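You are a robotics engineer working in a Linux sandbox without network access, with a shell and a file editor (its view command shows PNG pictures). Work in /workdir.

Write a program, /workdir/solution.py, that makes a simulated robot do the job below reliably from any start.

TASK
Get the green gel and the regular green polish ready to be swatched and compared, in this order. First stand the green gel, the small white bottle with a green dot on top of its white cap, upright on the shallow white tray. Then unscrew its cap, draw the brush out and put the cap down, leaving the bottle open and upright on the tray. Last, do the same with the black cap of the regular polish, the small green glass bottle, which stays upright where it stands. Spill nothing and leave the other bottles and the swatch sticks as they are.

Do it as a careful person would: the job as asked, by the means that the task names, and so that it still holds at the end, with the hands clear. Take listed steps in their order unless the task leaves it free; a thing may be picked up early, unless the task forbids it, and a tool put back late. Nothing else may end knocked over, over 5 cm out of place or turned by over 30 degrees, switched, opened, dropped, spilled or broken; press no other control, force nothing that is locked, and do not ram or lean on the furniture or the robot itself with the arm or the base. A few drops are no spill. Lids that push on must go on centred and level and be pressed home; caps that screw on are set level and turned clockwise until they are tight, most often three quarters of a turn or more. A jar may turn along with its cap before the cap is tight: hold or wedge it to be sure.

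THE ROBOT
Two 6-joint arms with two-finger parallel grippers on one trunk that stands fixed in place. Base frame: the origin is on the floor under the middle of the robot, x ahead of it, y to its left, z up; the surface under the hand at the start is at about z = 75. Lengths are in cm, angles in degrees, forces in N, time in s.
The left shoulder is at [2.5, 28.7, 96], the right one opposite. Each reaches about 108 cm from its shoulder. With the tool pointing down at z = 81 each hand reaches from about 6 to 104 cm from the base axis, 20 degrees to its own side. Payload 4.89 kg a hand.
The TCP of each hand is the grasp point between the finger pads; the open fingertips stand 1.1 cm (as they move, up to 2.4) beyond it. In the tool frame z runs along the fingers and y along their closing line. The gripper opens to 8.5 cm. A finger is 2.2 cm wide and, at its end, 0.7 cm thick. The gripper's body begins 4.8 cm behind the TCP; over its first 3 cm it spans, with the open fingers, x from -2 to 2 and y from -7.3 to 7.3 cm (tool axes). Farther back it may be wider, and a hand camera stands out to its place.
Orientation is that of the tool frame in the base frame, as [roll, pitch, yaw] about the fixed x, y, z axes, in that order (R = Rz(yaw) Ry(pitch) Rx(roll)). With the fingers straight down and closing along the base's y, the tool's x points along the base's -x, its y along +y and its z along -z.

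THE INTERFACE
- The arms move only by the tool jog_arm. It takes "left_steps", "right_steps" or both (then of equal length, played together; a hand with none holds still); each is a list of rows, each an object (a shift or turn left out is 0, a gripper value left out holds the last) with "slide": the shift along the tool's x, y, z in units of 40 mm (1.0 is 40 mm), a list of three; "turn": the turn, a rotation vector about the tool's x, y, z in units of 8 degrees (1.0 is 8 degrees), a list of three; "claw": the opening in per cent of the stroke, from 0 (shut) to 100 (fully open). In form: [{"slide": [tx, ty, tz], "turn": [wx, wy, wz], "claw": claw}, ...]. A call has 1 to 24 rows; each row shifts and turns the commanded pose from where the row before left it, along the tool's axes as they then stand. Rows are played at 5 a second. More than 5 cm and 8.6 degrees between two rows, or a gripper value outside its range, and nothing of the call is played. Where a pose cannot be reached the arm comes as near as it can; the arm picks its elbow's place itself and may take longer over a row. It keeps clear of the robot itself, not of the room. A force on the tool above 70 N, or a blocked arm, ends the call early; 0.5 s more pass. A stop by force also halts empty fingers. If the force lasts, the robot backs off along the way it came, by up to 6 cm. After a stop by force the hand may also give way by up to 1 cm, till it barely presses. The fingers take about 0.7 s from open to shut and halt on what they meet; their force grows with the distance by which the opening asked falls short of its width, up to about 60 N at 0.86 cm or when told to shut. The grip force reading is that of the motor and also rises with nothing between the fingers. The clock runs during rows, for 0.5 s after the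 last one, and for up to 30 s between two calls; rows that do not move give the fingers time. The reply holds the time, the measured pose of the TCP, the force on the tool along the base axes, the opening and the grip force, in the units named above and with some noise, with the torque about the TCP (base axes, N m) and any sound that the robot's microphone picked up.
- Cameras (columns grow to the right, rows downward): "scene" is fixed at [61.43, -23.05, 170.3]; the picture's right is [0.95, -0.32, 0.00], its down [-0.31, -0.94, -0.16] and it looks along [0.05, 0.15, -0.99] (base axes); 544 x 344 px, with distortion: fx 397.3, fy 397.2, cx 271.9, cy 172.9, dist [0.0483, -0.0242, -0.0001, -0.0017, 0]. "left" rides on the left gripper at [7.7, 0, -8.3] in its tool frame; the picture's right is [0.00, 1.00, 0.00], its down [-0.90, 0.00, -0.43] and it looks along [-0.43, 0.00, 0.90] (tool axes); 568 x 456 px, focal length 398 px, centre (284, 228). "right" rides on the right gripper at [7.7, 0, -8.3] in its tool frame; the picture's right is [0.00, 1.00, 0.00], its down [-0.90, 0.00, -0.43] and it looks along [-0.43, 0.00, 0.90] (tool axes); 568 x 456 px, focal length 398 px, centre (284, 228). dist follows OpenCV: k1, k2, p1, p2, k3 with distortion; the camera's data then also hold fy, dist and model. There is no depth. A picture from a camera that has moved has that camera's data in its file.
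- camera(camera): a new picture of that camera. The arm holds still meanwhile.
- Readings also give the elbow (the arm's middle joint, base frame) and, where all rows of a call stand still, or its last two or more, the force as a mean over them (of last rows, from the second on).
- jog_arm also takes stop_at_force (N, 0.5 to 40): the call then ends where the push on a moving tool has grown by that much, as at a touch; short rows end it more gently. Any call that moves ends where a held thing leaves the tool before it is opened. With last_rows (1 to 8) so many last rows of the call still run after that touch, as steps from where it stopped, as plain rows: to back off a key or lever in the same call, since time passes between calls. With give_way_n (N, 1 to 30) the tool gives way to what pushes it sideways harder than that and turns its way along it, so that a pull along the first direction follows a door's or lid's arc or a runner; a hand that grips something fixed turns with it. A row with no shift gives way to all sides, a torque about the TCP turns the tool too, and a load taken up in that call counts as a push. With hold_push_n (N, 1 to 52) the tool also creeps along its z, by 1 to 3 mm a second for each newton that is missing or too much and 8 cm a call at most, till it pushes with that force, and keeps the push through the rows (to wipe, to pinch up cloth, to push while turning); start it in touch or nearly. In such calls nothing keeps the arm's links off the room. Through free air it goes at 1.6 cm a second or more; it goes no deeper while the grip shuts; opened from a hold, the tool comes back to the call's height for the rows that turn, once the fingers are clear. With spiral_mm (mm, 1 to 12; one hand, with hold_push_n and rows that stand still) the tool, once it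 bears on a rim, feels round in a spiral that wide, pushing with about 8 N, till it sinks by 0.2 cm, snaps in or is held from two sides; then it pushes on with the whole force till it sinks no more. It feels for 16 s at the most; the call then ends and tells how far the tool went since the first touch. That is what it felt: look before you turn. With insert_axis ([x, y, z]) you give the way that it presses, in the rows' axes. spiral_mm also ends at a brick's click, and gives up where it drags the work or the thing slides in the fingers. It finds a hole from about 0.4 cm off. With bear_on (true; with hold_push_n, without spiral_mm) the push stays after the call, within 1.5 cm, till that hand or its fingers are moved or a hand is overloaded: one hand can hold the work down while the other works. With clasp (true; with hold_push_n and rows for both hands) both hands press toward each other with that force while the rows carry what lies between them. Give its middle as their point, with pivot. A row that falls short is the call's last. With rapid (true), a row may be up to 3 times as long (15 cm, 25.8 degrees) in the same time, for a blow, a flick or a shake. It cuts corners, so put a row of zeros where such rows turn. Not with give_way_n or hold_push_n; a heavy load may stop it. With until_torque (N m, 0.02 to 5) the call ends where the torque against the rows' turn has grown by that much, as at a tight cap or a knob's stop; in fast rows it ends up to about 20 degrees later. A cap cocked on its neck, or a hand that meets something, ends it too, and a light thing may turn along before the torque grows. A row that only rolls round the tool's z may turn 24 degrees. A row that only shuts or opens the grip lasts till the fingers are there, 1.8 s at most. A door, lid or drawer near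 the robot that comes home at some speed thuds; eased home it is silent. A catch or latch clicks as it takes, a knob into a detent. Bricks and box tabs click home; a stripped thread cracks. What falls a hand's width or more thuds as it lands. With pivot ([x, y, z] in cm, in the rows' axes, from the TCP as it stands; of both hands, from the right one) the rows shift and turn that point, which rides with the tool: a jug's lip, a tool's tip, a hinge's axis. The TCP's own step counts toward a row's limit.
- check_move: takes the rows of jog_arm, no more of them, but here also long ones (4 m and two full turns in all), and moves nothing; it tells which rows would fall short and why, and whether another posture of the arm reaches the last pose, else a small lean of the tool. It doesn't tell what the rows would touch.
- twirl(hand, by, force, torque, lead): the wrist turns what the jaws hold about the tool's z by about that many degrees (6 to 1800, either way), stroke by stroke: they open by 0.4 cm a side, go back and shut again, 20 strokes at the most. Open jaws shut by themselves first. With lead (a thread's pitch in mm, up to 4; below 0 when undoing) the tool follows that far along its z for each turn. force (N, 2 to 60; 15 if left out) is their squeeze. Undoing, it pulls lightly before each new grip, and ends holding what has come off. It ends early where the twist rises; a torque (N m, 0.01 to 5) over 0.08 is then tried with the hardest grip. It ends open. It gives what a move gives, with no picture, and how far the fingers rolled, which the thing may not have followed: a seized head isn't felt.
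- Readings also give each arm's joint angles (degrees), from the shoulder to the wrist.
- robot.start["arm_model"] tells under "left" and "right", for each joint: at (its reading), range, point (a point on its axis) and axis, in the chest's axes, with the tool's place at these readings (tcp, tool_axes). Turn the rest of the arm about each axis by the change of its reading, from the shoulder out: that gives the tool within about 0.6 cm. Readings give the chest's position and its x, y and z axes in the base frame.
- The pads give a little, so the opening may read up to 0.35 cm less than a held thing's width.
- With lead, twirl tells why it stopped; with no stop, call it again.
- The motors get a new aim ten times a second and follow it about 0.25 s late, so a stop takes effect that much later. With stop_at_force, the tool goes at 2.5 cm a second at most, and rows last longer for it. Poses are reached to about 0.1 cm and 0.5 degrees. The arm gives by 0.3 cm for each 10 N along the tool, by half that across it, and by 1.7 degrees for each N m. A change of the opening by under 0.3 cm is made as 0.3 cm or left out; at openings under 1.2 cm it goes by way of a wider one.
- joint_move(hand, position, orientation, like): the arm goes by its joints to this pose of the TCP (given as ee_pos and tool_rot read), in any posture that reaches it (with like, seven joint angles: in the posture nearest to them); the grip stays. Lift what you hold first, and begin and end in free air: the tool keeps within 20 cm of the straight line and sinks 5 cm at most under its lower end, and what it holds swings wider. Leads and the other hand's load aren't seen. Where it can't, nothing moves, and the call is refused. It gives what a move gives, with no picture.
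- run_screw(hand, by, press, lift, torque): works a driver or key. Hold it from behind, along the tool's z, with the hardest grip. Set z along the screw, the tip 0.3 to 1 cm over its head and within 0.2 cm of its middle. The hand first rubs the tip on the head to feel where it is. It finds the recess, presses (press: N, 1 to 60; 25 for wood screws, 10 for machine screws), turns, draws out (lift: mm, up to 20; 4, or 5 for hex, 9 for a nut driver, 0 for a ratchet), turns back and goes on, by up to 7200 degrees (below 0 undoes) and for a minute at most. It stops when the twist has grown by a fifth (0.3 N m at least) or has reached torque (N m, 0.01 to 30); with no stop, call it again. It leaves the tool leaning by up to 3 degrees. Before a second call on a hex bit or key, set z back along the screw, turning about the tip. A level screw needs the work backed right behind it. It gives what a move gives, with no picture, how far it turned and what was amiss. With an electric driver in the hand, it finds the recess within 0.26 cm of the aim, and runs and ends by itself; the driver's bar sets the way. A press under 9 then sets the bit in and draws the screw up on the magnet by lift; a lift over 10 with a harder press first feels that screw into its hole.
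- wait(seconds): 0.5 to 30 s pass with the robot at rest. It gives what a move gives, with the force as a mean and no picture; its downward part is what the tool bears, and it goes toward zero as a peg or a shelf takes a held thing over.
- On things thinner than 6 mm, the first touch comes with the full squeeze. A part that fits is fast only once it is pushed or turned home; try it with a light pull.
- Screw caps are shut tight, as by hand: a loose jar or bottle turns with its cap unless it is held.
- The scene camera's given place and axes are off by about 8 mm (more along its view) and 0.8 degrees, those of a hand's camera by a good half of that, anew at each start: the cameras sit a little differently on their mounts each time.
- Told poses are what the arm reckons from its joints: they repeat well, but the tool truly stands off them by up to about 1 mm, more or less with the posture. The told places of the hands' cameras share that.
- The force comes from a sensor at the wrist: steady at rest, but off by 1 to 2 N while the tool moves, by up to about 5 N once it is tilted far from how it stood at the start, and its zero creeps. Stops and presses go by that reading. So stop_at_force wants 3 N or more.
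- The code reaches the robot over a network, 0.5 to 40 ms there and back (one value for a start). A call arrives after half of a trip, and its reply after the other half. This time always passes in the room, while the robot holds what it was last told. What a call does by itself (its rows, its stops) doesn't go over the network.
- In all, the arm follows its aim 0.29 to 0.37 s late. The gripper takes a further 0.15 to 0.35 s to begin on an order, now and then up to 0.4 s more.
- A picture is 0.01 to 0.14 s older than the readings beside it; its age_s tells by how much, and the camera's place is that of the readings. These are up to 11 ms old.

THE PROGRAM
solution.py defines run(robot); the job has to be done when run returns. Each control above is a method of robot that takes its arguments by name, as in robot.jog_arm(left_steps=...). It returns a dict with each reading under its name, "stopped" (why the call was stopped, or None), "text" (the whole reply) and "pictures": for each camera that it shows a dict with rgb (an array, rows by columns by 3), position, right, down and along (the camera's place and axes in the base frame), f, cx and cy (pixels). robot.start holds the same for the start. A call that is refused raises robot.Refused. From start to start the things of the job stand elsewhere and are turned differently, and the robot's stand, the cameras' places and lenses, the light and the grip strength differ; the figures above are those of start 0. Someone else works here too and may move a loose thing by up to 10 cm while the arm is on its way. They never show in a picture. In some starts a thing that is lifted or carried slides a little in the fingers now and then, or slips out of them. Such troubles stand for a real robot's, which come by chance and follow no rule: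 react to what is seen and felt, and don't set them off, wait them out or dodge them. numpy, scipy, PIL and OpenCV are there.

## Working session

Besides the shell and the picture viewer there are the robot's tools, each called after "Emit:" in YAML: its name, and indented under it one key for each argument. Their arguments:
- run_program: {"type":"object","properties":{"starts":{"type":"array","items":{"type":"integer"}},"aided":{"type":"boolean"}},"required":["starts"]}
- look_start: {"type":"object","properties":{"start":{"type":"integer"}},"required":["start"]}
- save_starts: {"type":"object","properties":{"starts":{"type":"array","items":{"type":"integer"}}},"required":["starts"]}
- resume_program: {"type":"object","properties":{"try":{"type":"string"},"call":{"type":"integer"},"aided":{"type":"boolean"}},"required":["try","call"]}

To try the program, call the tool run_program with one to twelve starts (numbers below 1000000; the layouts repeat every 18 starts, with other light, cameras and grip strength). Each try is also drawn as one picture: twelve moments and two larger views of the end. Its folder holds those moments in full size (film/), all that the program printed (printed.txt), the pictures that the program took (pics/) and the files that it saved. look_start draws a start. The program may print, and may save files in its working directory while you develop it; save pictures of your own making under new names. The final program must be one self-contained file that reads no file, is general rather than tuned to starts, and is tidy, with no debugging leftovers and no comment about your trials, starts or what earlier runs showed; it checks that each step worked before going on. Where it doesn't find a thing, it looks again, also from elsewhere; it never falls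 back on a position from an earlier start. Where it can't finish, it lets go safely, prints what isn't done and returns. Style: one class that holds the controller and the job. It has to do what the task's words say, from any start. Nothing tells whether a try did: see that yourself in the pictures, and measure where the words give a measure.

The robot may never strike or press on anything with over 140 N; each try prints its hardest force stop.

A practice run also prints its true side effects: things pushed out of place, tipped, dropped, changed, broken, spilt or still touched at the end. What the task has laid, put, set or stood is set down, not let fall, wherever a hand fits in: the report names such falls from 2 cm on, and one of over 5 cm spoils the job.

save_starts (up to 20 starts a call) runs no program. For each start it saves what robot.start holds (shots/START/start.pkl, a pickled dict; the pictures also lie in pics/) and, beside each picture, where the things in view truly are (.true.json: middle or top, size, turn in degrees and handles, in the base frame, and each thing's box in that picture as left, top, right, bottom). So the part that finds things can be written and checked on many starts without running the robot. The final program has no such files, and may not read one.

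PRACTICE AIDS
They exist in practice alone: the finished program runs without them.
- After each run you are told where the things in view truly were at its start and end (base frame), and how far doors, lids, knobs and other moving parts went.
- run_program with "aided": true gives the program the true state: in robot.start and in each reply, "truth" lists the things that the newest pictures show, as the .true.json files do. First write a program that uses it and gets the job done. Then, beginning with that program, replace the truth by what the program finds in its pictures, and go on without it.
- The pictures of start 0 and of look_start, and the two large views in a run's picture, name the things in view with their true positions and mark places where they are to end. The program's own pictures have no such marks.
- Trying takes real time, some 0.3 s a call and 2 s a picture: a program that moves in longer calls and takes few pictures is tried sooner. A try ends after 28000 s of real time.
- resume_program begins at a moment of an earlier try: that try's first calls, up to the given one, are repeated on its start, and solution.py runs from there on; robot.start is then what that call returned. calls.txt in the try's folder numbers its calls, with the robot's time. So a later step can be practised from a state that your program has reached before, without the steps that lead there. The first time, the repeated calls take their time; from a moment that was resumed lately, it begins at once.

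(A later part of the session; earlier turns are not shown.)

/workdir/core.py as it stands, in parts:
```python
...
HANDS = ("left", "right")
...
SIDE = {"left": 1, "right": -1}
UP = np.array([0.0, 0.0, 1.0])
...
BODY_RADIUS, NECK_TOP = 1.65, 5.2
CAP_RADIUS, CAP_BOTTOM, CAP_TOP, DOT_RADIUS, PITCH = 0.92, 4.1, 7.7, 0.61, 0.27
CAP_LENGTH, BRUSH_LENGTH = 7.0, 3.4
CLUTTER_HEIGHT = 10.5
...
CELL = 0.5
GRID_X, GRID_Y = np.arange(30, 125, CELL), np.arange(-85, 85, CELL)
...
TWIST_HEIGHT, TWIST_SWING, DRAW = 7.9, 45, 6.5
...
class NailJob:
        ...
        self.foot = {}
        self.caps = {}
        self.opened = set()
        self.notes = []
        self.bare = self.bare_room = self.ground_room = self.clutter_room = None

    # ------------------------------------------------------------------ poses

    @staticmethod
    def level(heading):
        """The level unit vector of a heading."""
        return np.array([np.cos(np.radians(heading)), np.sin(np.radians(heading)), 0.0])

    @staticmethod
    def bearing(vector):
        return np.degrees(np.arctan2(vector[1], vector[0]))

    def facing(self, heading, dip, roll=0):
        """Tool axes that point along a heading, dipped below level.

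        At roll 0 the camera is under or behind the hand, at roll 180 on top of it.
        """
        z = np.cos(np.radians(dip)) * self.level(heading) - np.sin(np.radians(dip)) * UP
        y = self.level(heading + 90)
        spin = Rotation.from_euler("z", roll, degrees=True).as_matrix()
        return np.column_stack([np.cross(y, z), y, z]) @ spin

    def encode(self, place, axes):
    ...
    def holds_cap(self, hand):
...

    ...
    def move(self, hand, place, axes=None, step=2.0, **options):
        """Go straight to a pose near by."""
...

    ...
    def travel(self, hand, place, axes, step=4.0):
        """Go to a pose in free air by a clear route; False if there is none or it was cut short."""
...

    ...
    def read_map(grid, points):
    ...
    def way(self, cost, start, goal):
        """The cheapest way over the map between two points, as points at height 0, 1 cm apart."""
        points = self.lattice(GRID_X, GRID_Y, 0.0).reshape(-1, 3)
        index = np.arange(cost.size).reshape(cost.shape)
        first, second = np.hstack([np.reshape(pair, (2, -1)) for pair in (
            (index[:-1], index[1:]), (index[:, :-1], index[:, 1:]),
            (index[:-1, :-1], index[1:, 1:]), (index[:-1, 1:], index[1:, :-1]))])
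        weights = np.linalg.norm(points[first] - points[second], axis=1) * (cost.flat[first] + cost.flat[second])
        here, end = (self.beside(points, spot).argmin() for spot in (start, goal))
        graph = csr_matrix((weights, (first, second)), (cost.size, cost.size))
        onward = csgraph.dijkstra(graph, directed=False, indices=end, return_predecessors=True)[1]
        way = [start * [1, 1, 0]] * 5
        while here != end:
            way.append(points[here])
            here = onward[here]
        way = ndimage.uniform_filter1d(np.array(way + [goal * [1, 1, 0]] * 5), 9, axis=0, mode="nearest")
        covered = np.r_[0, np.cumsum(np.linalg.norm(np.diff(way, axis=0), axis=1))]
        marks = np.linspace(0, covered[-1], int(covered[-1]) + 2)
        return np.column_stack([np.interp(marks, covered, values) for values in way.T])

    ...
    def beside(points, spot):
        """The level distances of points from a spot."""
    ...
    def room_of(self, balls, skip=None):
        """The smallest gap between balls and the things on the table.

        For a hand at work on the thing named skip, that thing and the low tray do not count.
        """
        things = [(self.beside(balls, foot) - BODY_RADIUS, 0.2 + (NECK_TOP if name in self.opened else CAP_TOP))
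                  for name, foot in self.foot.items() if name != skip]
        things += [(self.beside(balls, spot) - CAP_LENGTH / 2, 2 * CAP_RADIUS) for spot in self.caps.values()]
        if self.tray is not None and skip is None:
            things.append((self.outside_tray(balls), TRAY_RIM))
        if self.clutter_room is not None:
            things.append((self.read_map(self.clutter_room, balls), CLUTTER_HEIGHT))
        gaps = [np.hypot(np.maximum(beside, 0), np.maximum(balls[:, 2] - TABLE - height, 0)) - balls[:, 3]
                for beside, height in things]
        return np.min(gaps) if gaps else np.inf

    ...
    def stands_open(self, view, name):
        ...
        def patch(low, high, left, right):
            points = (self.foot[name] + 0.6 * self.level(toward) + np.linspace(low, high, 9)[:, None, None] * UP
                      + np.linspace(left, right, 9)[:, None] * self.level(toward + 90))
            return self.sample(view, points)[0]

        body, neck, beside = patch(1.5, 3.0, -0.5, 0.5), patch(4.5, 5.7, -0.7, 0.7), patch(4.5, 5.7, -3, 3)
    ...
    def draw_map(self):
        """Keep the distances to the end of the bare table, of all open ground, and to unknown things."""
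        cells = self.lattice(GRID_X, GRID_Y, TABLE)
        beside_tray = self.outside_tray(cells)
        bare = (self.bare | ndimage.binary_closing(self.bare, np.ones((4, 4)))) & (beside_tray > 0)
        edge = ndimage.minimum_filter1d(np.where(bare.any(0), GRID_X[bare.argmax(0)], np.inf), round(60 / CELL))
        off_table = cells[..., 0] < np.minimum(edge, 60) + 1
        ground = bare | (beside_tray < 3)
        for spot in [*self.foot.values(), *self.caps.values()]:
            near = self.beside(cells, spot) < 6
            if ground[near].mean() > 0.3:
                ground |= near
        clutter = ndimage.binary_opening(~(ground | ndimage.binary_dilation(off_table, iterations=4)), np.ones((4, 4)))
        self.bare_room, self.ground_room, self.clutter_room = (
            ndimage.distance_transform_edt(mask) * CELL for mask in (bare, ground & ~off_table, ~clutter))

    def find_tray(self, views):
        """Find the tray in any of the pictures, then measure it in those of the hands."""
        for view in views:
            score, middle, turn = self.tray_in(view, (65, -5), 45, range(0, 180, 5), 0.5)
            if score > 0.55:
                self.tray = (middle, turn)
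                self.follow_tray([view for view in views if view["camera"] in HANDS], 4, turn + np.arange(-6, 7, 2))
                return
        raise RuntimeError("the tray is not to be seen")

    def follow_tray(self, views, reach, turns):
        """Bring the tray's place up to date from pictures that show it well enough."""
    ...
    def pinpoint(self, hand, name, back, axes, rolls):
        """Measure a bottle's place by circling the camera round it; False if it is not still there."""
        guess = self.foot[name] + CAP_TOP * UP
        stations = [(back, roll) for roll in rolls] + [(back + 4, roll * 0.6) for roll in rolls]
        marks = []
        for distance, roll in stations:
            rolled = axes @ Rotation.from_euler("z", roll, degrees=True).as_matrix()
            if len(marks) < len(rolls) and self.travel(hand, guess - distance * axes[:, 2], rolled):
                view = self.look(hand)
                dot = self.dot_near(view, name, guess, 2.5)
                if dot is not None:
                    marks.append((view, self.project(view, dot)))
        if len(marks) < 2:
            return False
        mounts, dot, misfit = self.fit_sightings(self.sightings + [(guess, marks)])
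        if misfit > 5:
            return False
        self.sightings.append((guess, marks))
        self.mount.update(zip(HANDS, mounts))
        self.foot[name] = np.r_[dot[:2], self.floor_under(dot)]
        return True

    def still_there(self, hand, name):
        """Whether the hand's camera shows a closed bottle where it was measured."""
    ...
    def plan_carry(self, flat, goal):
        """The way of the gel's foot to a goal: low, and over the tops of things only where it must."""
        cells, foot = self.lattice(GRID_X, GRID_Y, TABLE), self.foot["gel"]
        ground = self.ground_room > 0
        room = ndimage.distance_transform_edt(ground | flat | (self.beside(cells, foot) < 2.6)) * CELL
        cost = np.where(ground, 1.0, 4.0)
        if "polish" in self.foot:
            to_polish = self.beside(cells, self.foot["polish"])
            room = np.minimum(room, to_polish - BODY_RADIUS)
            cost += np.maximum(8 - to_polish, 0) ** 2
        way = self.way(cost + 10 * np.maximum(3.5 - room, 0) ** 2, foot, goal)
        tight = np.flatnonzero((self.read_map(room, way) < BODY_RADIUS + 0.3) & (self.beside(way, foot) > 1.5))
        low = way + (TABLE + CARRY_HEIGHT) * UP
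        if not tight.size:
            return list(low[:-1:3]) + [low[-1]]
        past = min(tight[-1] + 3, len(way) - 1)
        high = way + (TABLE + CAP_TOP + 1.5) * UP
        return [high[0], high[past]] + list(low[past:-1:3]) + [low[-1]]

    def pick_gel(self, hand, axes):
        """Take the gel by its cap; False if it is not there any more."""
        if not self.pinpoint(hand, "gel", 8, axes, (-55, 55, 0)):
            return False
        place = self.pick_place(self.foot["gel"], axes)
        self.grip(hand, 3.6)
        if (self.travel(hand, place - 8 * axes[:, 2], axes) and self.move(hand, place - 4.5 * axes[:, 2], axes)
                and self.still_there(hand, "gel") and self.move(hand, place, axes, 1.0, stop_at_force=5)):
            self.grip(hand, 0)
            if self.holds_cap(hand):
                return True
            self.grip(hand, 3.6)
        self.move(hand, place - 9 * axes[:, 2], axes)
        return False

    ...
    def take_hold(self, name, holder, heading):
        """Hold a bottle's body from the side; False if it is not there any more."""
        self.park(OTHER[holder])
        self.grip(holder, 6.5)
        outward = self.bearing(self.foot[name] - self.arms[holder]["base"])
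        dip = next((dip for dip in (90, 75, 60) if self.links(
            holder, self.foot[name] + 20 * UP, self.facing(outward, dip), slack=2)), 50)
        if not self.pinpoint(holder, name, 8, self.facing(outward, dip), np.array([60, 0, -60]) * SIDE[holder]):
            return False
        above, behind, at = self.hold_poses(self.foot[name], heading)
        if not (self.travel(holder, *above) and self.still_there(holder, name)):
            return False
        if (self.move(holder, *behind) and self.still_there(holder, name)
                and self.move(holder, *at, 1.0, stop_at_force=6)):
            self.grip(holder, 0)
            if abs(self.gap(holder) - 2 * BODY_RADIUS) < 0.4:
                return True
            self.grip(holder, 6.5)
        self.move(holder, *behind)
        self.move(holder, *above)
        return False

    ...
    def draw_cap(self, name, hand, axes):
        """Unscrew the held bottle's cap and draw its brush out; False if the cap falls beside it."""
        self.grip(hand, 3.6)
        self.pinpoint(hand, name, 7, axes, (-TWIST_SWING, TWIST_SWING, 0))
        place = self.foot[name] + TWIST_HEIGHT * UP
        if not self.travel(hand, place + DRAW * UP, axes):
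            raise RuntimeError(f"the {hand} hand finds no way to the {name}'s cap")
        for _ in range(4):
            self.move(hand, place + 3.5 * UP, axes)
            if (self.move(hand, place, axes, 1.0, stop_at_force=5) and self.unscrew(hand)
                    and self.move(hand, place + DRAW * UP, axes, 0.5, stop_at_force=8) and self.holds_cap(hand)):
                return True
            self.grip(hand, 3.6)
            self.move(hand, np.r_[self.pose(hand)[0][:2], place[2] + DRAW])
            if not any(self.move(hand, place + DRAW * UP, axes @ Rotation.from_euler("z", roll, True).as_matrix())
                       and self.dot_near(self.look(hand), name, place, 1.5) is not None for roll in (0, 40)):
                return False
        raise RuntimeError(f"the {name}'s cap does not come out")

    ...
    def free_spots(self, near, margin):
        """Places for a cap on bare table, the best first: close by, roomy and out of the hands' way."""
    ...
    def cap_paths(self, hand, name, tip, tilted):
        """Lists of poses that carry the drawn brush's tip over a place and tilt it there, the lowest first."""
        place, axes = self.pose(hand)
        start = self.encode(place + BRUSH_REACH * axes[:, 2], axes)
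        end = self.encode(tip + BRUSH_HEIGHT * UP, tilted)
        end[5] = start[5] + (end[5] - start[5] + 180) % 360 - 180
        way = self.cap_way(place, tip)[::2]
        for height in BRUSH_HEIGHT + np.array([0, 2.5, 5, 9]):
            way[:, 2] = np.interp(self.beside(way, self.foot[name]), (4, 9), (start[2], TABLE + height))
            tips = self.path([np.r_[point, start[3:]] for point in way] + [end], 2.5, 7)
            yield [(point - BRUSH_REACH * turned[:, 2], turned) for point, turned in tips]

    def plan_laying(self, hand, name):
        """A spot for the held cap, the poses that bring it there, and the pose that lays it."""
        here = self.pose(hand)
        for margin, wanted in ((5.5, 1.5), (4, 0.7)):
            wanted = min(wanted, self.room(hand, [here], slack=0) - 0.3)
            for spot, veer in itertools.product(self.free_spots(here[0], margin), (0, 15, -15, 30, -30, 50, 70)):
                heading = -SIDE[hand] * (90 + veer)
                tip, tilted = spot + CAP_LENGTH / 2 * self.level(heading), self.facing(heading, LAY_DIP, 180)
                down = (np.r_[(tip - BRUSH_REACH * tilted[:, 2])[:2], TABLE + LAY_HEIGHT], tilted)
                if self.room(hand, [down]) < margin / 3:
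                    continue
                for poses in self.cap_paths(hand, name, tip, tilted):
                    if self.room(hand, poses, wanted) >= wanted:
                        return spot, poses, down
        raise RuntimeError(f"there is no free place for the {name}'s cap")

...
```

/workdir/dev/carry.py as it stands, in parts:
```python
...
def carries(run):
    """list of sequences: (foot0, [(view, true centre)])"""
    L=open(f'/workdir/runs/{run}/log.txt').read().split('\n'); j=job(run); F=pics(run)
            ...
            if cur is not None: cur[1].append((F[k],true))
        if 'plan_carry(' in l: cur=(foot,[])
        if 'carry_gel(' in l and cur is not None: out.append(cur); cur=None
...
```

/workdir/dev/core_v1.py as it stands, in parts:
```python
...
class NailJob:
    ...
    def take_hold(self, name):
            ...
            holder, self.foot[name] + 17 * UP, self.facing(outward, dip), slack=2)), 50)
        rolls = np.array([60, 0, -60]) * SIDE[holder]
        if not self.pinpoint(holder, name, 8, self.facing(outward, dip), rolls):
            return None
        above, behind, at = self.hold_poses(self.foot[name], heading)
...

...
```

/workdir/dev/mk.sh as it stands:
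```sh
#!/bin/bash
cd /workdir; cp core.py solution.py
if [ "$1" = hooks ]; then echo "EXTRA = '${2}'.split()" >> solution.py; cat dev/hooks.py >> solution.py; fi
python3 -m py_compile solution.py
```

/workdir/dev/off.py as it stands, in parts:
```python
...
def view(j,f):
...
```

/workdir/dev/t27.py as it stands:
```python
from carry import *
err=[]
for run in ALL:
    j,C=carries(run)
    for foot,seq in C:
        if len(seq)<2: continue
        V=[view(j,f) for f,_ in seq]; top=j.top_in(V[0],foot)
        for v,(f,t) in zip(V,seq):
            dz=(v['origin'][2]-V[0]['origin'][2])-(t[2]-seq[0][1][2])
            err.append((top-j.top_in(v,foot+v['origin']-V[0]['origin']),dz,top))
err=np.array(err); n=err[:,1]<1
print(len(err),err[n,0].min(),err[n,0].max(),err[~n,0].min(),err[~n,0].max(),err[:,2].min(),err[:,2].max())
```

Emit:
run_program:
  starts: [43,45,57,61,62,50]
  aided: true

```text
start 43: the program ran to its end; ended at 563 s after 330 calls; force stops 0; side effects: none; picture: runs/015_start43/film.png
truly, at the start (base frame, cm): green gel bottle middle [93.1, -9.6, 77.7], turned -117.0 degrees; white swatch tray middle [56.7, -22.6, 75.6], turned -137.0 degrees; green polish bottle middle [66.0, 10.0, 77.6], turned -90.0 degrees; brush cap middle [66.0, 10.0, 79.2], turned -90.0 degrees; lint-free wipe middle [78.9, -39.1, 75.0], its own corners [[76.1, -35.6, 75.0], [75.5, -41.8, 75.1], [81.7, -42.6, 75.0], [82.3, -36.4, 75.1]], 100% lying open; drill switch middle [78.5, -50.9, 77.3], slid to 0.0 (shut 0.0, open 0.7); nail drill middle [78.5, -52.0, 76.0], turned -90.0 degrees; lint-free wipe middle [80.6, -31.6, 75.0], its own corners [[77.2, -28.7, 75.0], [77.8, -34.9, 75.0], [84.0, -34.5, 75.0], [83.4, -28.3, 75.0]], 100%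 lying open; cleanser dispenser lid middle [93.2, -32.5, 85.0], turned to 0.0 degrees (shut 0.0, open 125.0); glass brush dish middle [85.5, -46.5, 76.8], turned -90.0 degrees; remover dispenser lid middle [94.2, -42.5, 85.0], turned to 0.0 degrees (shut 0.0, open 125.0); purple swatch stick middle [82.6, -23.5, 75.3], turned -178.0 degrees; buffing block middle [84.5, -56.0, 76.2], turned -86.0 degrees; drill bit middle [78.5, -60.5, 76.0], turned to -0.0 degrees (shut 0.0, open 360.0); cleanser dispenser middle [93.5, -32.5, 80.0], turned -90.0 degrees; remover dispenser middle [94.5, -42.5, 80.0], turned -90.0 degrees
truly, at the end (base frame, cm): green gel bottle middle [56.5, -22.5, 78.0], turned -122.0 degrees; white swatch tray middle [56.7, -22.6, 75.6], turned -137.0 degrees; green polish bottle middle [66.1, 10.0, 77.6], turned -89.0 degrees; practice tip stick middle [76.3, 60.3, 75.2], turned -90.0 degrees; emery board middle [76.5, -70.5, 75.2], turned -89.0 degrees; drill bit middle [78.5, -60.5, 76.0], turned to -0.0 degrees (shut 0.0, open 360.0); dusting brush middle [83.0, -70.0, 78.7], turned -90.0 degrees; practice tip stick middle [79.4, 60.2, 75.2], turned -92.0 degrees; nail drill middle [78.5, -52.0, 76.0], turned -90.0 degrees; brush cap middle [65.6, -36.3, 75.9], turned 4.0 degrees
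truly, parts that move: drill switch slides from 0 (shut) to 7 (open) mm: 0 at the start, 0 to 0 on the way, 0 at the end; cleanser dispenser lid turns from 0 (shut) to 125 (open) degrees: 0 at the start, 0 to 0 on the way, 0 at the end; remover dispenser lid turns from 0 (shut) to 125 (open) degrees: 0 at the start, 0 to 0 on the way, 0 at the end; drill bit turns from 0 (shut) to 360 (open) degrees: -0 at the start, -0 to -0 on the way, -0 at the end; ninety-nine second button slides from 0 (shut) to 2 (open) mm: -0 at the start, -0 to -0 on the way, -0 at the end; sixty second button slides from 0 (shut) to 2 (open) mm: -0 at the start, -0 to -0 on the way, -0 at the end; thirty second button slides from 0 (shut) to 2 (open) mm: -0 at the start, -0 to -0 on the way, -0 at the end; dryer fan turns from 0 (shut) to 360 (open) degrees: -0 at the start, -0 to -0 on the way, -0 at the end
Both bottles stand open, the gel on the tray.

start 45: the program ran to its end; ended at 488 s after 295 calls; force stops 0; side effects: none; picture: runs/015_start45/film.png
truly, at the start (base frame, cm): green gel bottle middle [93.1, -4.6, 77.7], turned -117.0 degrees; white swatch tray middle [54.7, -14.7, 75.6], turned 0.0 degrees; green polish bottle middle [66.0, 15.0, 77.6], turned -90.0 degrees; lint-free wipe middle [80.6, -26.6, 75.0], its own corners [[77.2, -23.7, 75.0], [77.8, -29.9, 75.0], [84.0, -29.5, 75.0], [83.4, -23.3, 75.0]], 100% lying open; purple swatch stick middle [82.6, -18.5, 75.3], turned -178.0 degrees; lint-free wipe middle [78.9, -34.1, 75.0], its own corners [[76.1, -30.6, 75.0], [75.5, -36.8, 75.1], [81.7, -37.6, 75.0], [82.3, -31.4, 75.1]], 100% lying open; brush cap middle [66.0, 15.0, 79.2], turned -90.0 degrees; orange swatch stick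 middle [83.2, -15.3, 75.3], turned 178.0 degrees; pink swatch stick middle [82.8, -12.2, 75.3], turned -179.0 degrees; cleanser dispenser lid middle [93.2, -27.5, 85.0], turned to 0.0 degrees (shut 0.0, open 125.0); drill switch middle [78.5, -45.9, 77.3], slid to 0.0 (shut 0.0, open 0.7); nail drill middle [78.5, -47.0, 76.0], turned -90.0 degrees; cleanser dispenser middle [93.5, -27.5, 80.0], turned -90.0 degrees; green swatch stick middle [83.1, -1.3, 75.3], turned -177.0 degrees; glass brush dish middle [85.5, -41.5, 76.8], turned -90.0 degrees; remover dispenser lid middle [94.2, -37.5, 85.0], turned to 0.0 degrees (shut 0.0, open 125.0)
truly, at the end (base frame, cm): green gel bottle middle [54.9, -14.8, 78.0], turned -101.0 degrees; white swatch tray middle [54.7, -14.7, 75.6], turned 0.0 degrees; green polish bottle middle [66.0, 14.9, 77.6], turned -90.0 degrees; practice tip stick middle [76.3, 65.3, 75.2], turned -90.0 degrees; emery board middle [76.5, -65.5, 75.2], turned -89.0 degrees; drill bit middle [78.5, -55.5, 76.0], turned to -0.0 degrees (shut 0.0, open 360.0); dusting brush middle [83.0, -65.0, 78.7], turned -90.0 degrees; practice tip stick middle [79.4, 65.2, 75.2], turned -92.0 degrees; practice tip stick middle [82.5, 64.0, 75.2], turned -89.0 degrees
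truly, parts that move: cleanser dispenser lid turns from 0 (shut) to 125 (open) degrees: 0 at the start, 0 to 0 on the way, 0 at the end; drill switch slides from 0 (shut) to 7 (open) mm: 0 at the start, 0 to 0 on the way, 0 at the end; remover dispenser lid turns from 0 (shut) to 125 (open) degrees: 0 at the start, 0 to 0 on the way, 0 at the end; thirty second button slides from 0 (shut) to 2 (open) mm: -0 at the start, -0 to -0 on the way, -0 at the end; sixty second button slides from 0 (shut) to 2 (open) mm: -0 at the start, -0 to -0 on the way, -0 at the end; ninety-nine second button slides from 0 (shut) to 2 (open) mm: -0 at the start, -0 to -0 on the way, -0 at the end; dryer fan turns from 0 (shut) to 360 (open) degrees: -0 at the start, -0 to -0 on the way, -0 at the end; drill bit turns from 0 (shut) to 360 (open) degrees: -0 at the start, -0 to -0 on the way, -0 at the end
Both bottles stand open, the gel on the tray.

start 57: the program ran to its end; ended at 492 s after 299 calls; force stops 0; side effects: none; picture: runs/015_start57/film.png
truly, at the start (base frame, cm): green gel bottle middle [98.1, -4.6, 77.7], turned -117.0 degrees; white swatch tray middle [62.4, -6.3, 75.6], turned 14.0 degrees; green polish bottle middle [71.0, 15.0, 77.6], turned -90.0 degrees; brush cap middle [71.0, 15.0, 79.2], turned -90.0 degrees
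truly, at the end (base frame, cm): green gel bottle middle [64.6, -9.9, 78.0], turned -117.0 degrees; white swatch tray middle [62.4, -6.3, 75.6], turned 14.0 degrees; green polish bottle middle [71.0, 15.0, 77.6], turned -90.0 degrees; practice tip stick middle [81.3, 65.3, 75.2], turned -90.0 degrees; emery board middle [81.5, -65.5, 75.2], turned -89.0 degrees
truly, parts that move: drill switch slides from 0 (shut) to 7 (open) mm: 0 at the start, 0 to 0 on the way, 0 at the end; drill bit turns from 0 (shut) to 360 (open) degrees: -0 at the start, -0 to -0 on the way, -0 at the end; cleanser dispenser lid turns from 0 (shut) to 125 (open) degrees: 0 at the start, 0 to 0 on the way, 0 at the end; curing lamp tray slides from 0 (shut) to 125 (open) mm: 0 at the start, 0 to 0 on the way, 0 at the end
Both bottles stand open, the gel on the tray.

start 61: the program ran to its end; ended at 593 s after 370 calls; force stops 0; side effects: none; picture: runs/015_start61/film.png
truly, at the start (base frame, cm): green gel bottle middle [93.1, -9.6, 77.7], turned -117.0 degrees; white swatch tray middle [56.7, -22.6, 75.6], turned -137.0 degrees; green polish bottle middle [66.0, 10.0, 77.6], turned -90.0 degrees; brush cap middle [66.0, 10.0, 79.2], turned -90.0 degrees
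truly, at the end (base frame, cm): green gel bottle middle [57.0, -22.5, 78.0], turned -122.0 degrees; white swatch tray middle [56.7, -22.6, 75.6], turned -137.0 degrees; green polish bottle middle [66.0, 10.0, 77.6], turned -90.0 degrees; practice tip stick middle [76.3, 60.3, 75.2], turned -90.0 degrees; emery board middle [76.5, -70.5, 75.2], turned -89.0 degrees; drill bit middle [78.5, -60.5, 76.0], turned to -0.0 degrees (shut 0.0, open 360.0); dusting brush middle [83.0, -70.0, 78.7], turned -90.0 degrees; practice tip stick middle [79.4, 60.2, 75.2], turned -92.0 degrees; nail drill middle [78.5, -52.0, 76.0], turned -90.0 degrees
truly, parts that move: drill bit turns from 0 (shut) to 360 (open) degrees: -0 at the start, -0 to -0 on the way, -0 at the end; ninety-nine second button slides from 0 (shut) to 2 (open) mm: -0 at the start, -0 to -0 on the way, -0 at the end; thirty second button slides from 0 (shut) to 2 (open) mm: -0 at the start, -0 to -0 on the way, -0 at the end; dryer fan turns from 0 (shut) to 360 (open) degrees: -0 at the start, -0 to -0 on the way, -0 at the end; sixty second button slides from 0 (shut) to 2 (open) mm: -0 at the start, -0 to -0 on the way, -0 at the end; remover dispenser lid turns from 0 (shut) to 125 (open) degrees: 0 at the start, 0 to 0 on the way, 0 at the end; cleanser dispenser lid turns from 0 (shut) to 125 (open) degrees: 0 at the start, 0 to 0 on the way, 0 at the end; drill switch slides from 0 (shut) to 7 (open) mm: 0 at the start, 0 to 0 on the way, 0 at the end
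Both bottles stand open, the gel on the tray.

start 62: the program ran to its end; ended at 535 s after 316 calls; force stops 0; side effects: none; picture: runs/015_start62/film.png
truly, at the start (base frame, cm): green gel bottle middle [93.1, -9.6, 77.7], turned -117.0 degrees; white swatch tray middle [62.2, -11.4, 75.6], turned 146.0 degrees; green polish bottle middle [66.0, 10.0, 77.6], turned -90.0 degrees; lint-free wipe middle [80.6, -31.6, 75.0], its own corners [[77.2, -28.7, 75.0], [77.8, -34.9, 75.0], [84.0, -34.5, 75.0], [83.4, -28.3, 75.0]], 100% lying open; lint-free wipe middle [78.9, -39.1, 75.0], its own corners [[76.1, -35.6, 75.0], [75.5, -41.8, 75.1], [81.7, -42.6, 75.0], [82.3, -36.4, 75.1]], 100% lying open; brush cap middle [66.0, 10.0, 79.2], turned -90.0 degrees; cleanser dispenser lid middle [93.2, -32.5, 85.0], turned to 0.0 degrees (shut 0.0, open 125.0); purple swatch stick middle [82.6, -23.5, 75.3], turned -178.0 degrees; orange swatch stick middle [83.2, -20.3, 75.3], turned 178.0 degrees; drill switch middle [78.5, -50.9, 77.3], slid to 0.0 (shut 0.0, open 0.7); remover dispenser lid middle [94.2, -42.5, 85.0], turned to 0.0 degrees (shut 0.0, open 125.0); pink swatch stick middle [82.8, -17.2, 75.3], turned -179.0 degrees; nail drill middle [78.5, -52.0, 76.0], turned -90.0 degrees; glass brush dish middle [85.5, -46.5, 76.8], turned -90.0 degrees; cleanser dispenser middle [93.5, -32.5, 80.0], turned -90.0 degrees; remover dispenser middle [94.5, -42.5, 80.0], turned -90.0 degrees
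truly, at the end (base frame, cm): green gel bottle middle [61.4, -12.0, 78.0], turned -122.0 degrees; white swatch tray middle [62.2, -11.4, 75.6], turned 146.0 degrees; green polish bottle middle [66.1, 10.0, 77.6], turned -89.0 degrees; practice tip stick middle [76.3, 60.3, 75.2], turned -90.0 degrees; emery board middle [76.5, -70.5, 75.2], turned -89.0 degrees; drill bit middle [78.5, -60.5, 76.0], turned to -0.0 degrees (shut 0.0, open 360.0); dusting brush middle [83.0, -70.0, 78.7], turned -90.0 degrees; practice tip stick middle [79.4, 60.2, 75.2], turned -92.0 degrees; nail drill middle [78.5, -52.0, 76.0], turned -90.0 degrees
truly, parts that move: cleanser dispenser lid turns from 0 (shut) to 125 (open) degrees: 0 at the start, 0 to 0 on the way, 0 at the end; drill switch slides from 0 (shut) to 7 (open) mm: 0 at the start, 0 to 0 on the way, 0 at the end; remover dispenser lid turns from 0 (shut) to 125 (open) degrees: 0 at the start, 0 to 0 on the way, 0 at the end; ninety-nine second button slides from 0 (shut) to 2 (open) mm: -0 at the start, -0 to -0 on the way, -0 at the end; sixty second button slides from 0 (shut) to 2 (open) mm: -0 at the start, -0 to -0 on the way, -0 at the end; thirty second button slides from 0 (shut) to 2 (open) mm: -0 at the start, -0 to -0 on the way, -0 at the end; dryer fan turns from 0 (shut) to 360 (open) degrees: -0 at the start, -0 to -0 on the way, -0 at the end; drill bit turns from 0 (shut) to 360 (open) degrees: -0 at the start, -0 to -0 on the way, -0 at the end
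Both bottles stand open, the gel on the tray.

start 50: the program ran to its end; ended at 546 s after 328 calls; force stops 0; side effects: none; picture: runs/015_start50/film.png
truly, at the start (base frame, cm): green gel bottle middle [98.1, -14.6, 77.7], turned -117.0 degrees; white swatch tray middle [64.5, -11.2, 75.6], turned 143.0 degrees; green polish bottle middle [71.0, 5.0, 77.6], turned -90.0 degrees; brush cap middle [71.0, 5.0, 79.2], turned -90.0 degrees; lint-free wipe middle [85.6, -36.6, 75.0], its own corners [[82.2, -33.7, 75.0], [82.8, -39.9, 75.0], [89.0, -39.5, 75.0], [88.4, -33.3, 75.0]], 100% lying open; purple swatch stick middle [87.6, -28.5, 75.3], turned -178.0 degrees; lint-free wipe middle [83.9, -44.1, 75.0], its own corners [[81.1, -40.6, 75.0], [80.5, -46.8, 75.1], [86.7, -47.6, 75.0], [87.3, -41.5, 75.1]], 100% lying open; orange swatch stick middle [88.2, -25.3, 75.3], turned 178.0 degrees; pink swatch stick middle [87.8, -22.2, 75.3], turned -179.0 degrees; cleanser dispenser lid middle [98.2, -37.5, 85.0], turned to 0.0 degrees (shut 0.0, open 125.0)
truly, at the end (base frame, cm): green gel bottle middle [64.1, -11.6, 78.0], turned -121.0 degrees; white swatch tray middle [64.5, -11.2, 75.6], turned 143.0 degrees; green polish bottle middle [71.1, 5.0, 77.6], turned -91.0 degrees; drill switch middle [83.5, -55.9, 77.3], slid to 0.0 (shut 0.0, open 0.7); drill bit middle [83.5, -65.5, 76.0], turned to -0.0 degrees (shut 0.0, open 360.0); practice tip stick middle [81.3, 55.3, 75.2], turned -90.0 degrees
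truly, parts that move: cleanser dispenser lid turns from 0 (shut) to 125 (open) degrees: 0 at the start, 0 to 0 on the way, 0 at the end; drill switch slides from 0 (shut) to 7 (open) mm: 0 at the start, 0 to 0 on the way, 0 at the end; drill bit turns from 0 (shut) to 360 (open) degrees: -0 at the start, -0 to -0 on the way, -0 at the end; ninety-nine second button slides from 0 (shut) to 2 (open) mm: -0 at the start, -0 to -0 on the way, -0 at the end; sixty second button slides from 0 (shut) to 2 (open) mm: -0 at the start, -0 to -0 on the way, -0 at the end
Both bottles stand open, the gel on the tray.
```

```bash
cd /workdir; for r in runs/015_*; do echo "== $r"; grep -E "FAULT|slid_by.*-> [1-9]|slid_by.*-> 0\.[1-9]|set_down|lay_cap|fetch_cap|find_cap|heard|left the|stands_open" $r/log.txt | cut -c1-150; done
```

```text
== runs/015_start43
FAULT gel slips
#117 t=167.2 set_down(right,[-0.16, -0.07, 7.17],7.50) -> None [16s]   
#217 t=348.4 lay_cap(left,gel) -> True [61s]   
#224 t=360.6 stands_open({..},gel) -> True [0s]   
#321 t=542.1 lay_cap(right,polish) -> True [76s]   
#328 t=555.0 stands_open({..},polish) -> True [0s]   
== runs/015_start45
#72 t=91.1 set_down(right,[-0.3, -0.12, 7.05],7.62) -> None [19s]   
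FAULT cap dropped
#182 t=280.9 lay_cap(left,gel) -> True [61s]   
#189 t=292.9 stands_open({..},gel) -> True [0s]   
#286 t=468.0 lay_cap(right,polish) -> True [59s]   
#293 t=480.1 stands_open({..},polish) -> True [0s]   
== runs/015_start50
FAULT gel slips
#115 t=160.5 set_down(right,[-0.21, -0.06, 7.14],7.88) -> None [16s]   
#209 t=328.0 lay_cap(left,gel) -> True [65s]   
#216 t=339.9 stands_open({..},gel) -> True [0s]   
#319 t=525.8 lay_cap(left,polish) -> True [57s]   
#326 t=538.1 stands_open({..},polish) -> True [0s]   
== runs/015_start57
FAULT tray (array([ 64.71849214, -13.62091865]), np.int64(13))
#86 t=115.0 set_down(right,[-0.44, -0.07, 7.0],7.66) -> None [94s]   
#180 t=280.4 lay_cap(left,gel) -> True [61s]   
#187 t=292.3 stands_open({..},gel) -> True [0s]   
#290 t=472.4 lay_cap(right,polish) -> True [63s]   
#297 t=484.3 stands_open({..},polish) -> True [0s]   
== runs/015_start61
FAULT gel slips
#87 t=130.0 slid_by(right,[-0.17, -0.03, 7.03],7.52) -> 1.78 [1s]   
#91 t=133.6 slid_by(right,[-0.17, -0.03, 7.03],7.52) -> 1.78 [1s]   
#93 t=136.0 set_down(right,[-0.17, -0.03, 7.03],7.52) -> None [13s]   
#162 t=227.7 set_down(right,[-0.23, -0.15, 7.09],7.50) -> None [17s]   
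#257 t=394.6 lay_cap(left,gel) -> True [63s]   
#264 t=406.4 stands_open({..},gel) -> True [0s]   
#361 t=573.6 lay_cap(right,polish) -> True [46s]   
#368 t=585.3 stands_open({..},polish) -> True [0s]   
== runs/015_start62
FAULT gel slips
#109 t=155.8 set_down(right,[-0.17, -0.05, 7.1],7.84) -> None [19s]   
#203 t=325.9 lay_cap(left,gel) -> True [75s]   
#210 t=338.6 stands_open({..},gel) -> True [0s]   
#307 t=515.0 lay_cap(right,polish) -> True [72s]   
#314 t=527.3 stands_open({..},polish) -> True [0s]   
```

```bash
cd /workdir; python3 - <<'E'
import re,ast
s=open('core.py').read()
t=ast.parse(s)
names=[n.id for a in t.body if isinstance(a,ast.Assign) for x in a.targets for n in ast.walk(x) if isinstance(n,ast.Name)]
for n in names:
    if len(re.findall(r'\b'+n+r'\b',s))<2: print('unused const',n)
cls=[c for c in t.body if isinstance(c,ast.ClassDef)][0]
for f in cls.body:
    if isinstance(f,ast.FunctionDef):
        if len(re.findall(r'self\.'+f.name+r'\b',s))<1: print('unused method',f.name)
        stores={n.id for n in ast.walk(f) if isinstance(n,ast.Name) and isinstance(n.ctx,ast.Store)}|{a.arg for a in f.args.args}
        loads={n.id for n in ast.walk(f) if isinstance(n,ast.Name) and isinstance(n.ctx,ast.Load)}
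        u=stores-loads-{'_','self'}
        if u: print('unused local',f.name,u)
for a in set(re.findall(r'self\.(\w+) =',s)):
    if len(re.findall(r'self\.'+a+r'\b',s))<3: print('attr',a)
L=[len(l) for l in s.split('\n')]
print(max(L),[sum(x>k for x in L) for k in (100,110,115,120)])
E
awk 'length>110{print NR": "length}' core.py | tr '\n' ' '; grep -n "#" core.py | grep -v "# ---"
```

```text
unused const BRUSH_LENGTH
unused method __init__
unused method run
119 [75, 13, 2, 0]
273: 113 303: 112 449: 112 596: 112 603: 119 613: 116 721: 111 735: 111 842: 112 907: 113 911: 114 939: 111 955: 113 21:# The table and the things on it; heights of a bottle count from its foot.
29:# The grid of the table map.
33:# How the hands take hold, carry and lay down.
41:# The gripper as balls (x, y, z, radius) in the tool frame: fingers, links, side box and camera.
```

View /workdir/runs/015_start61/film.png

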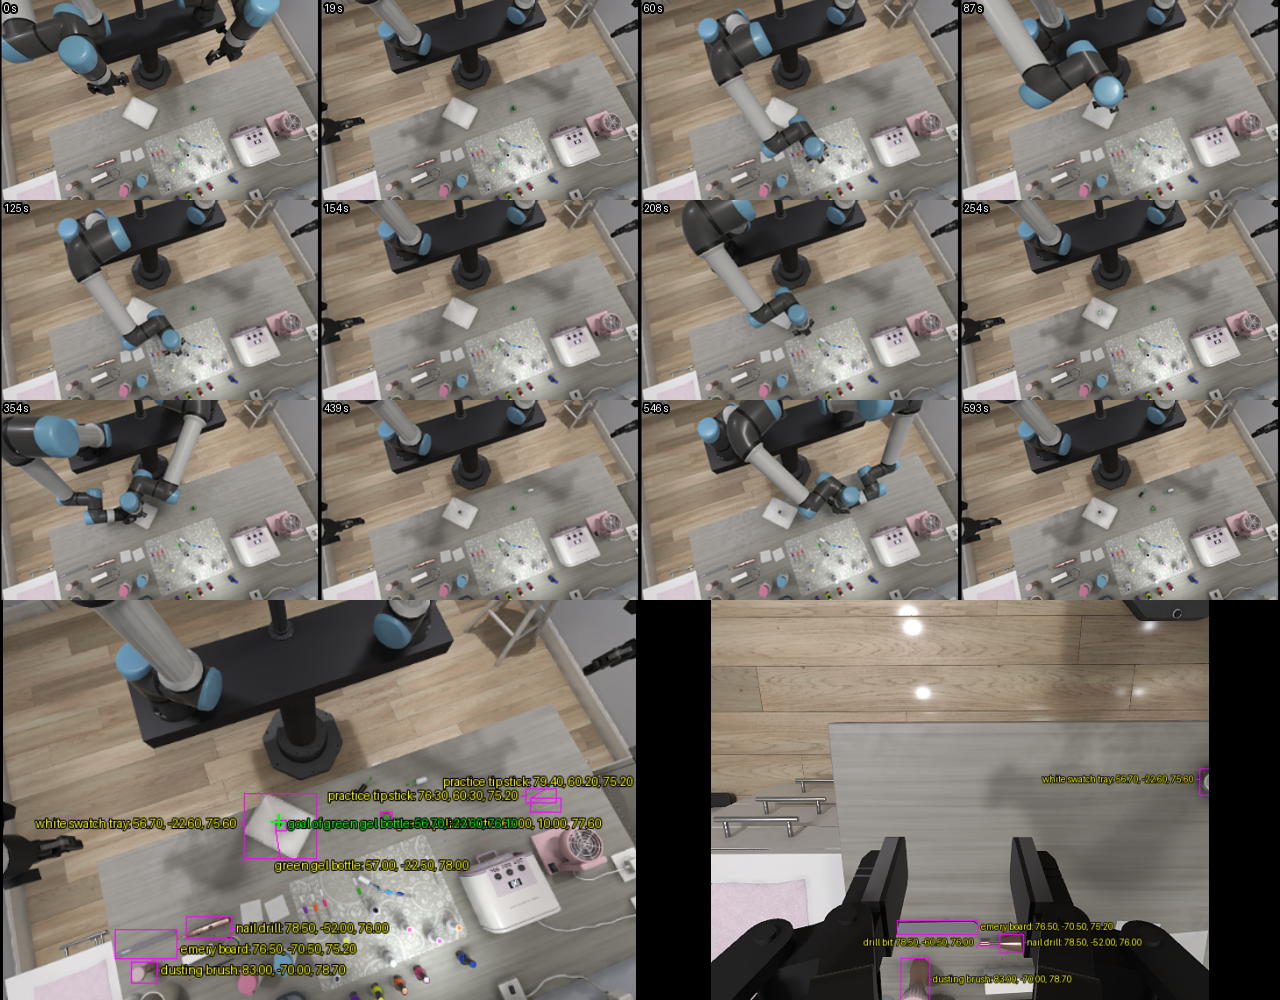

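```bash
cd /workdir; python3 - <<'E'
s=open('core.py').read()
def rep(a,b):
    global s
    assert s.count(a)==1,(s.count(a),a)
    s=s.replace(a,b)
rep("CAP_LENGTH, BRUSH_LENGTH = 7.0, 3.4","CAP_LENGTH = 7.0")
rep('''        weights = np.linalg.norm(points[first] - points[second], axis=1) * (cost.flat[first] + cost.flat[second])
''','''        weights = np.linalg.norm(points[first] - points[second], axis=1)
        weights *= cost.flat[first] + cost.flat[second]
''')
rep('''        things = [(self.beside(balls, foot) - BODY_RADIUS, 0.2 + (NECK_TOP if name in self.opened else CAP_TOP))
                  for name, foot in self.foot.items() if name != skip]
''','''        things = [(self.beside(balls, foot) - BODY_RADIUS,
                   0.2 + (NECK_TOP if name in self.opened else CAP_TOP))
                  for name, foot in self.foot.items() if name != skip]
''')
rep('''            points = (self.foot[name] + 0.6 * self.level(toward) + np.linspace(low, high, 9)[:, None, None] * UP
                      + np.linspace(left, right, 9)[:, None] * self.level(toward + 90))
''','''            points = (self.foot[name] + 0.6 * self.level(toward)
                      + np.linspace(low, high, 9)[:, None, None] * UP
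                      + np.linspace(left, right, 9)[:, None] * self.level(toward + 90))
''')
rep('''        edge = ndimage.minimum_filter1d(np.where(bare.any(0), GRID_X[bare.argmax(0)], np.inf), round(60 / CELL))
''','''        nearest = np.where(bare.any(0), GRID_X[bare.argmax(0)], np.inf)
        edge = ndimage.minimum_filter1d(nearest, round(60 / CELL))
''')
rep('''        clutter = ndimage.binary_opening(~(ground | ndimage.binary_dilation(off_table, iterations=4)), np.ones((4, 4)))
''','''        unknown = ~(ground | ndimage.binary_dilation(off_table, iterations=4))
        clutter = ndimage.binary_opening(unknown, np.ones((4, 4)))
''')
rep('''                self.follow_tray([view for view in views if view["camera"] in HANDS], 4, turn + np.arange(-6, 7, 2))
''','''                close_up = [view for view in views if view["camera"] in HANDS]
                self.follow_tray(close_up, 4, turn + np.arange(-6, 7, 2))
''')
rep('''        tight = np.flatnonzero((self.read_map(room, way) < BODY_RADIUS + 0.3) & (self.beside(way, foot) > 1.5))
''','''        narrow = self.read_map(room, way) < BODY_RADIUS + 0.3
        tight = np.flatnonzero(narrow & (self.beside(way, foot) > 1.5))
''')
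rep('''        if (self.travel(hand, place - 8 * axes[:, 2], axes) and self.move(hand, place - 4.5 * axes[:, 2], axes)
                and self.still_there(hand, "gel") and self.move(hand, place, axes, 1.0, stop_at_force=5)):
''','''        if (self.travel(hand, place - 8 * axes[:, 2], axes)
                and self.move(hand, place - 4.5 * axes[:, 2], axes) and self.still_there(hand, "gel")
                and self.move(hand, place, axes, 1.0, stop_at_force=5)):
''')
rep('''        if not self.pinpoint(holder, name, 8, self.facing(outward, dip), np.array([60, 0, -60]) * SIDE[holder]):
''','''        rolls = np.array([60, 0, -60]) * SIDE[holder]
        if not self.pinpoint(holder, name, 8, self.facing(outward, dip), rolls):
''')
rep('''                    and self.move(hand, place + DRAW * UP, axes, 0.5, stop_at_force=8) and self.holds_cap(hand)):
''','''                    and self.move(hand, place + DRAW * UP, axes, 0.5, stop_at_force=8)
                    and self.holds_cap(hand)):
''')
rep('''            if not any(self.move(hand, place + DRAW * UP, axes @ Rotation.from_euler("z", roll, True).as_matrix())
''','''            if not any(self.move(hand, place + DRAW * UP, self.rolled(axes, roll))
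''')
rep('''            rolled = axes @ Rotation.from_euler("z", roll, degrees=True).as_matrix()
            if len(marks) < len(rolls) and self.travel(hand, guess - distance * axes[:, 2], rolled):
''','''            station = guess - distance * axes[:, 2]
            if len(marks) < len(rolls) and self.travel(hand, station, self.rolled(axes, roll)):
''')
rep('''        spin = Rotation.from_euler("z", roll, degrees=True).as_matrix()
        return np.column_stack([np.cross(y, z), y, z]) @ spin
''','''        return self.rolled(np.column_stack([np.cross(y, z), y, z]), roll)
''')
rep('''    def facing(self, heading, dip, roll=0):
''','''    @staticmethod
    def rolled(axes, roll):
        return axes @ Rotation.from_euler("z", roll, degrees=True).as_matrix()

    def facing(self, heading, dip, roll=0):
''')
rep('''        """Lists of poses that carry the drawn brush's tip over a place and tilt it there, the lowest first."""
''','''        """Paths that carry the drawn brush's tip over a place and tilt it there, the lowest first."""
''')
rep('''            for spot, veer in itertools.product(self.free_spots(here[0], margin), (0, 15, -15, 30, -30, 50, 70)):
''','''            spots = self.free_spots(here[0], margin)
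            for spot, veer in itertools.product(spots, (0, 15, -15, 30, -30, 50, 70)):
''')
open('core.py','w').write(s)
E
awk 'length>110{print NR": "length}' core.py; dev/mk.sh; cmp core.py solution.py; cp core.py dev/core_v3.py; grep -n "truth\|open(\|pickle" solution.py; cd dev; python3 t27.py
```

```text
449:    def stands_open(self, view, name):
877:            stands = stands or self.stands_open(self.look(holder), name)
499 -1.4799999999999685 1.4799999999999685 1.5599999999999667 1.9399999999999586 4.6 7.999999999999927
```

```bash
cd /workdir/dev; sed -i "s/if 'plan_carry(' in l: cur=(foot,\[\])/if 'pick_gel(' in l and 'True' in l: cur=(foot,[])/" carry.py; python3 t27.py; grep -h "top_in" ../runs/015_*/log.txt | sed 's/.*-> //; s/ .*//' | sort -n | uniq -c | tr '\n' ' '
```

```text
511 -0.1599999999999966 0.09999999999999787 1.5599999999999667 1.9399999999999586 7.439999999999939 7.999999999999927
      2 5.74       1 7.48       6 7.50       7 7.52       2 7.54       4 7.56       3 7.58       6 7.60      12 7.62       8 7.64       8 7.66       8 7.68       7 7.70       3 7.72       1 7.76       1 7.78       3 7.80       2 7.82       8 7.84       6 7.86       3 7.88       2 7.90       1 7.92       4 7.94       2 7.96 
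```

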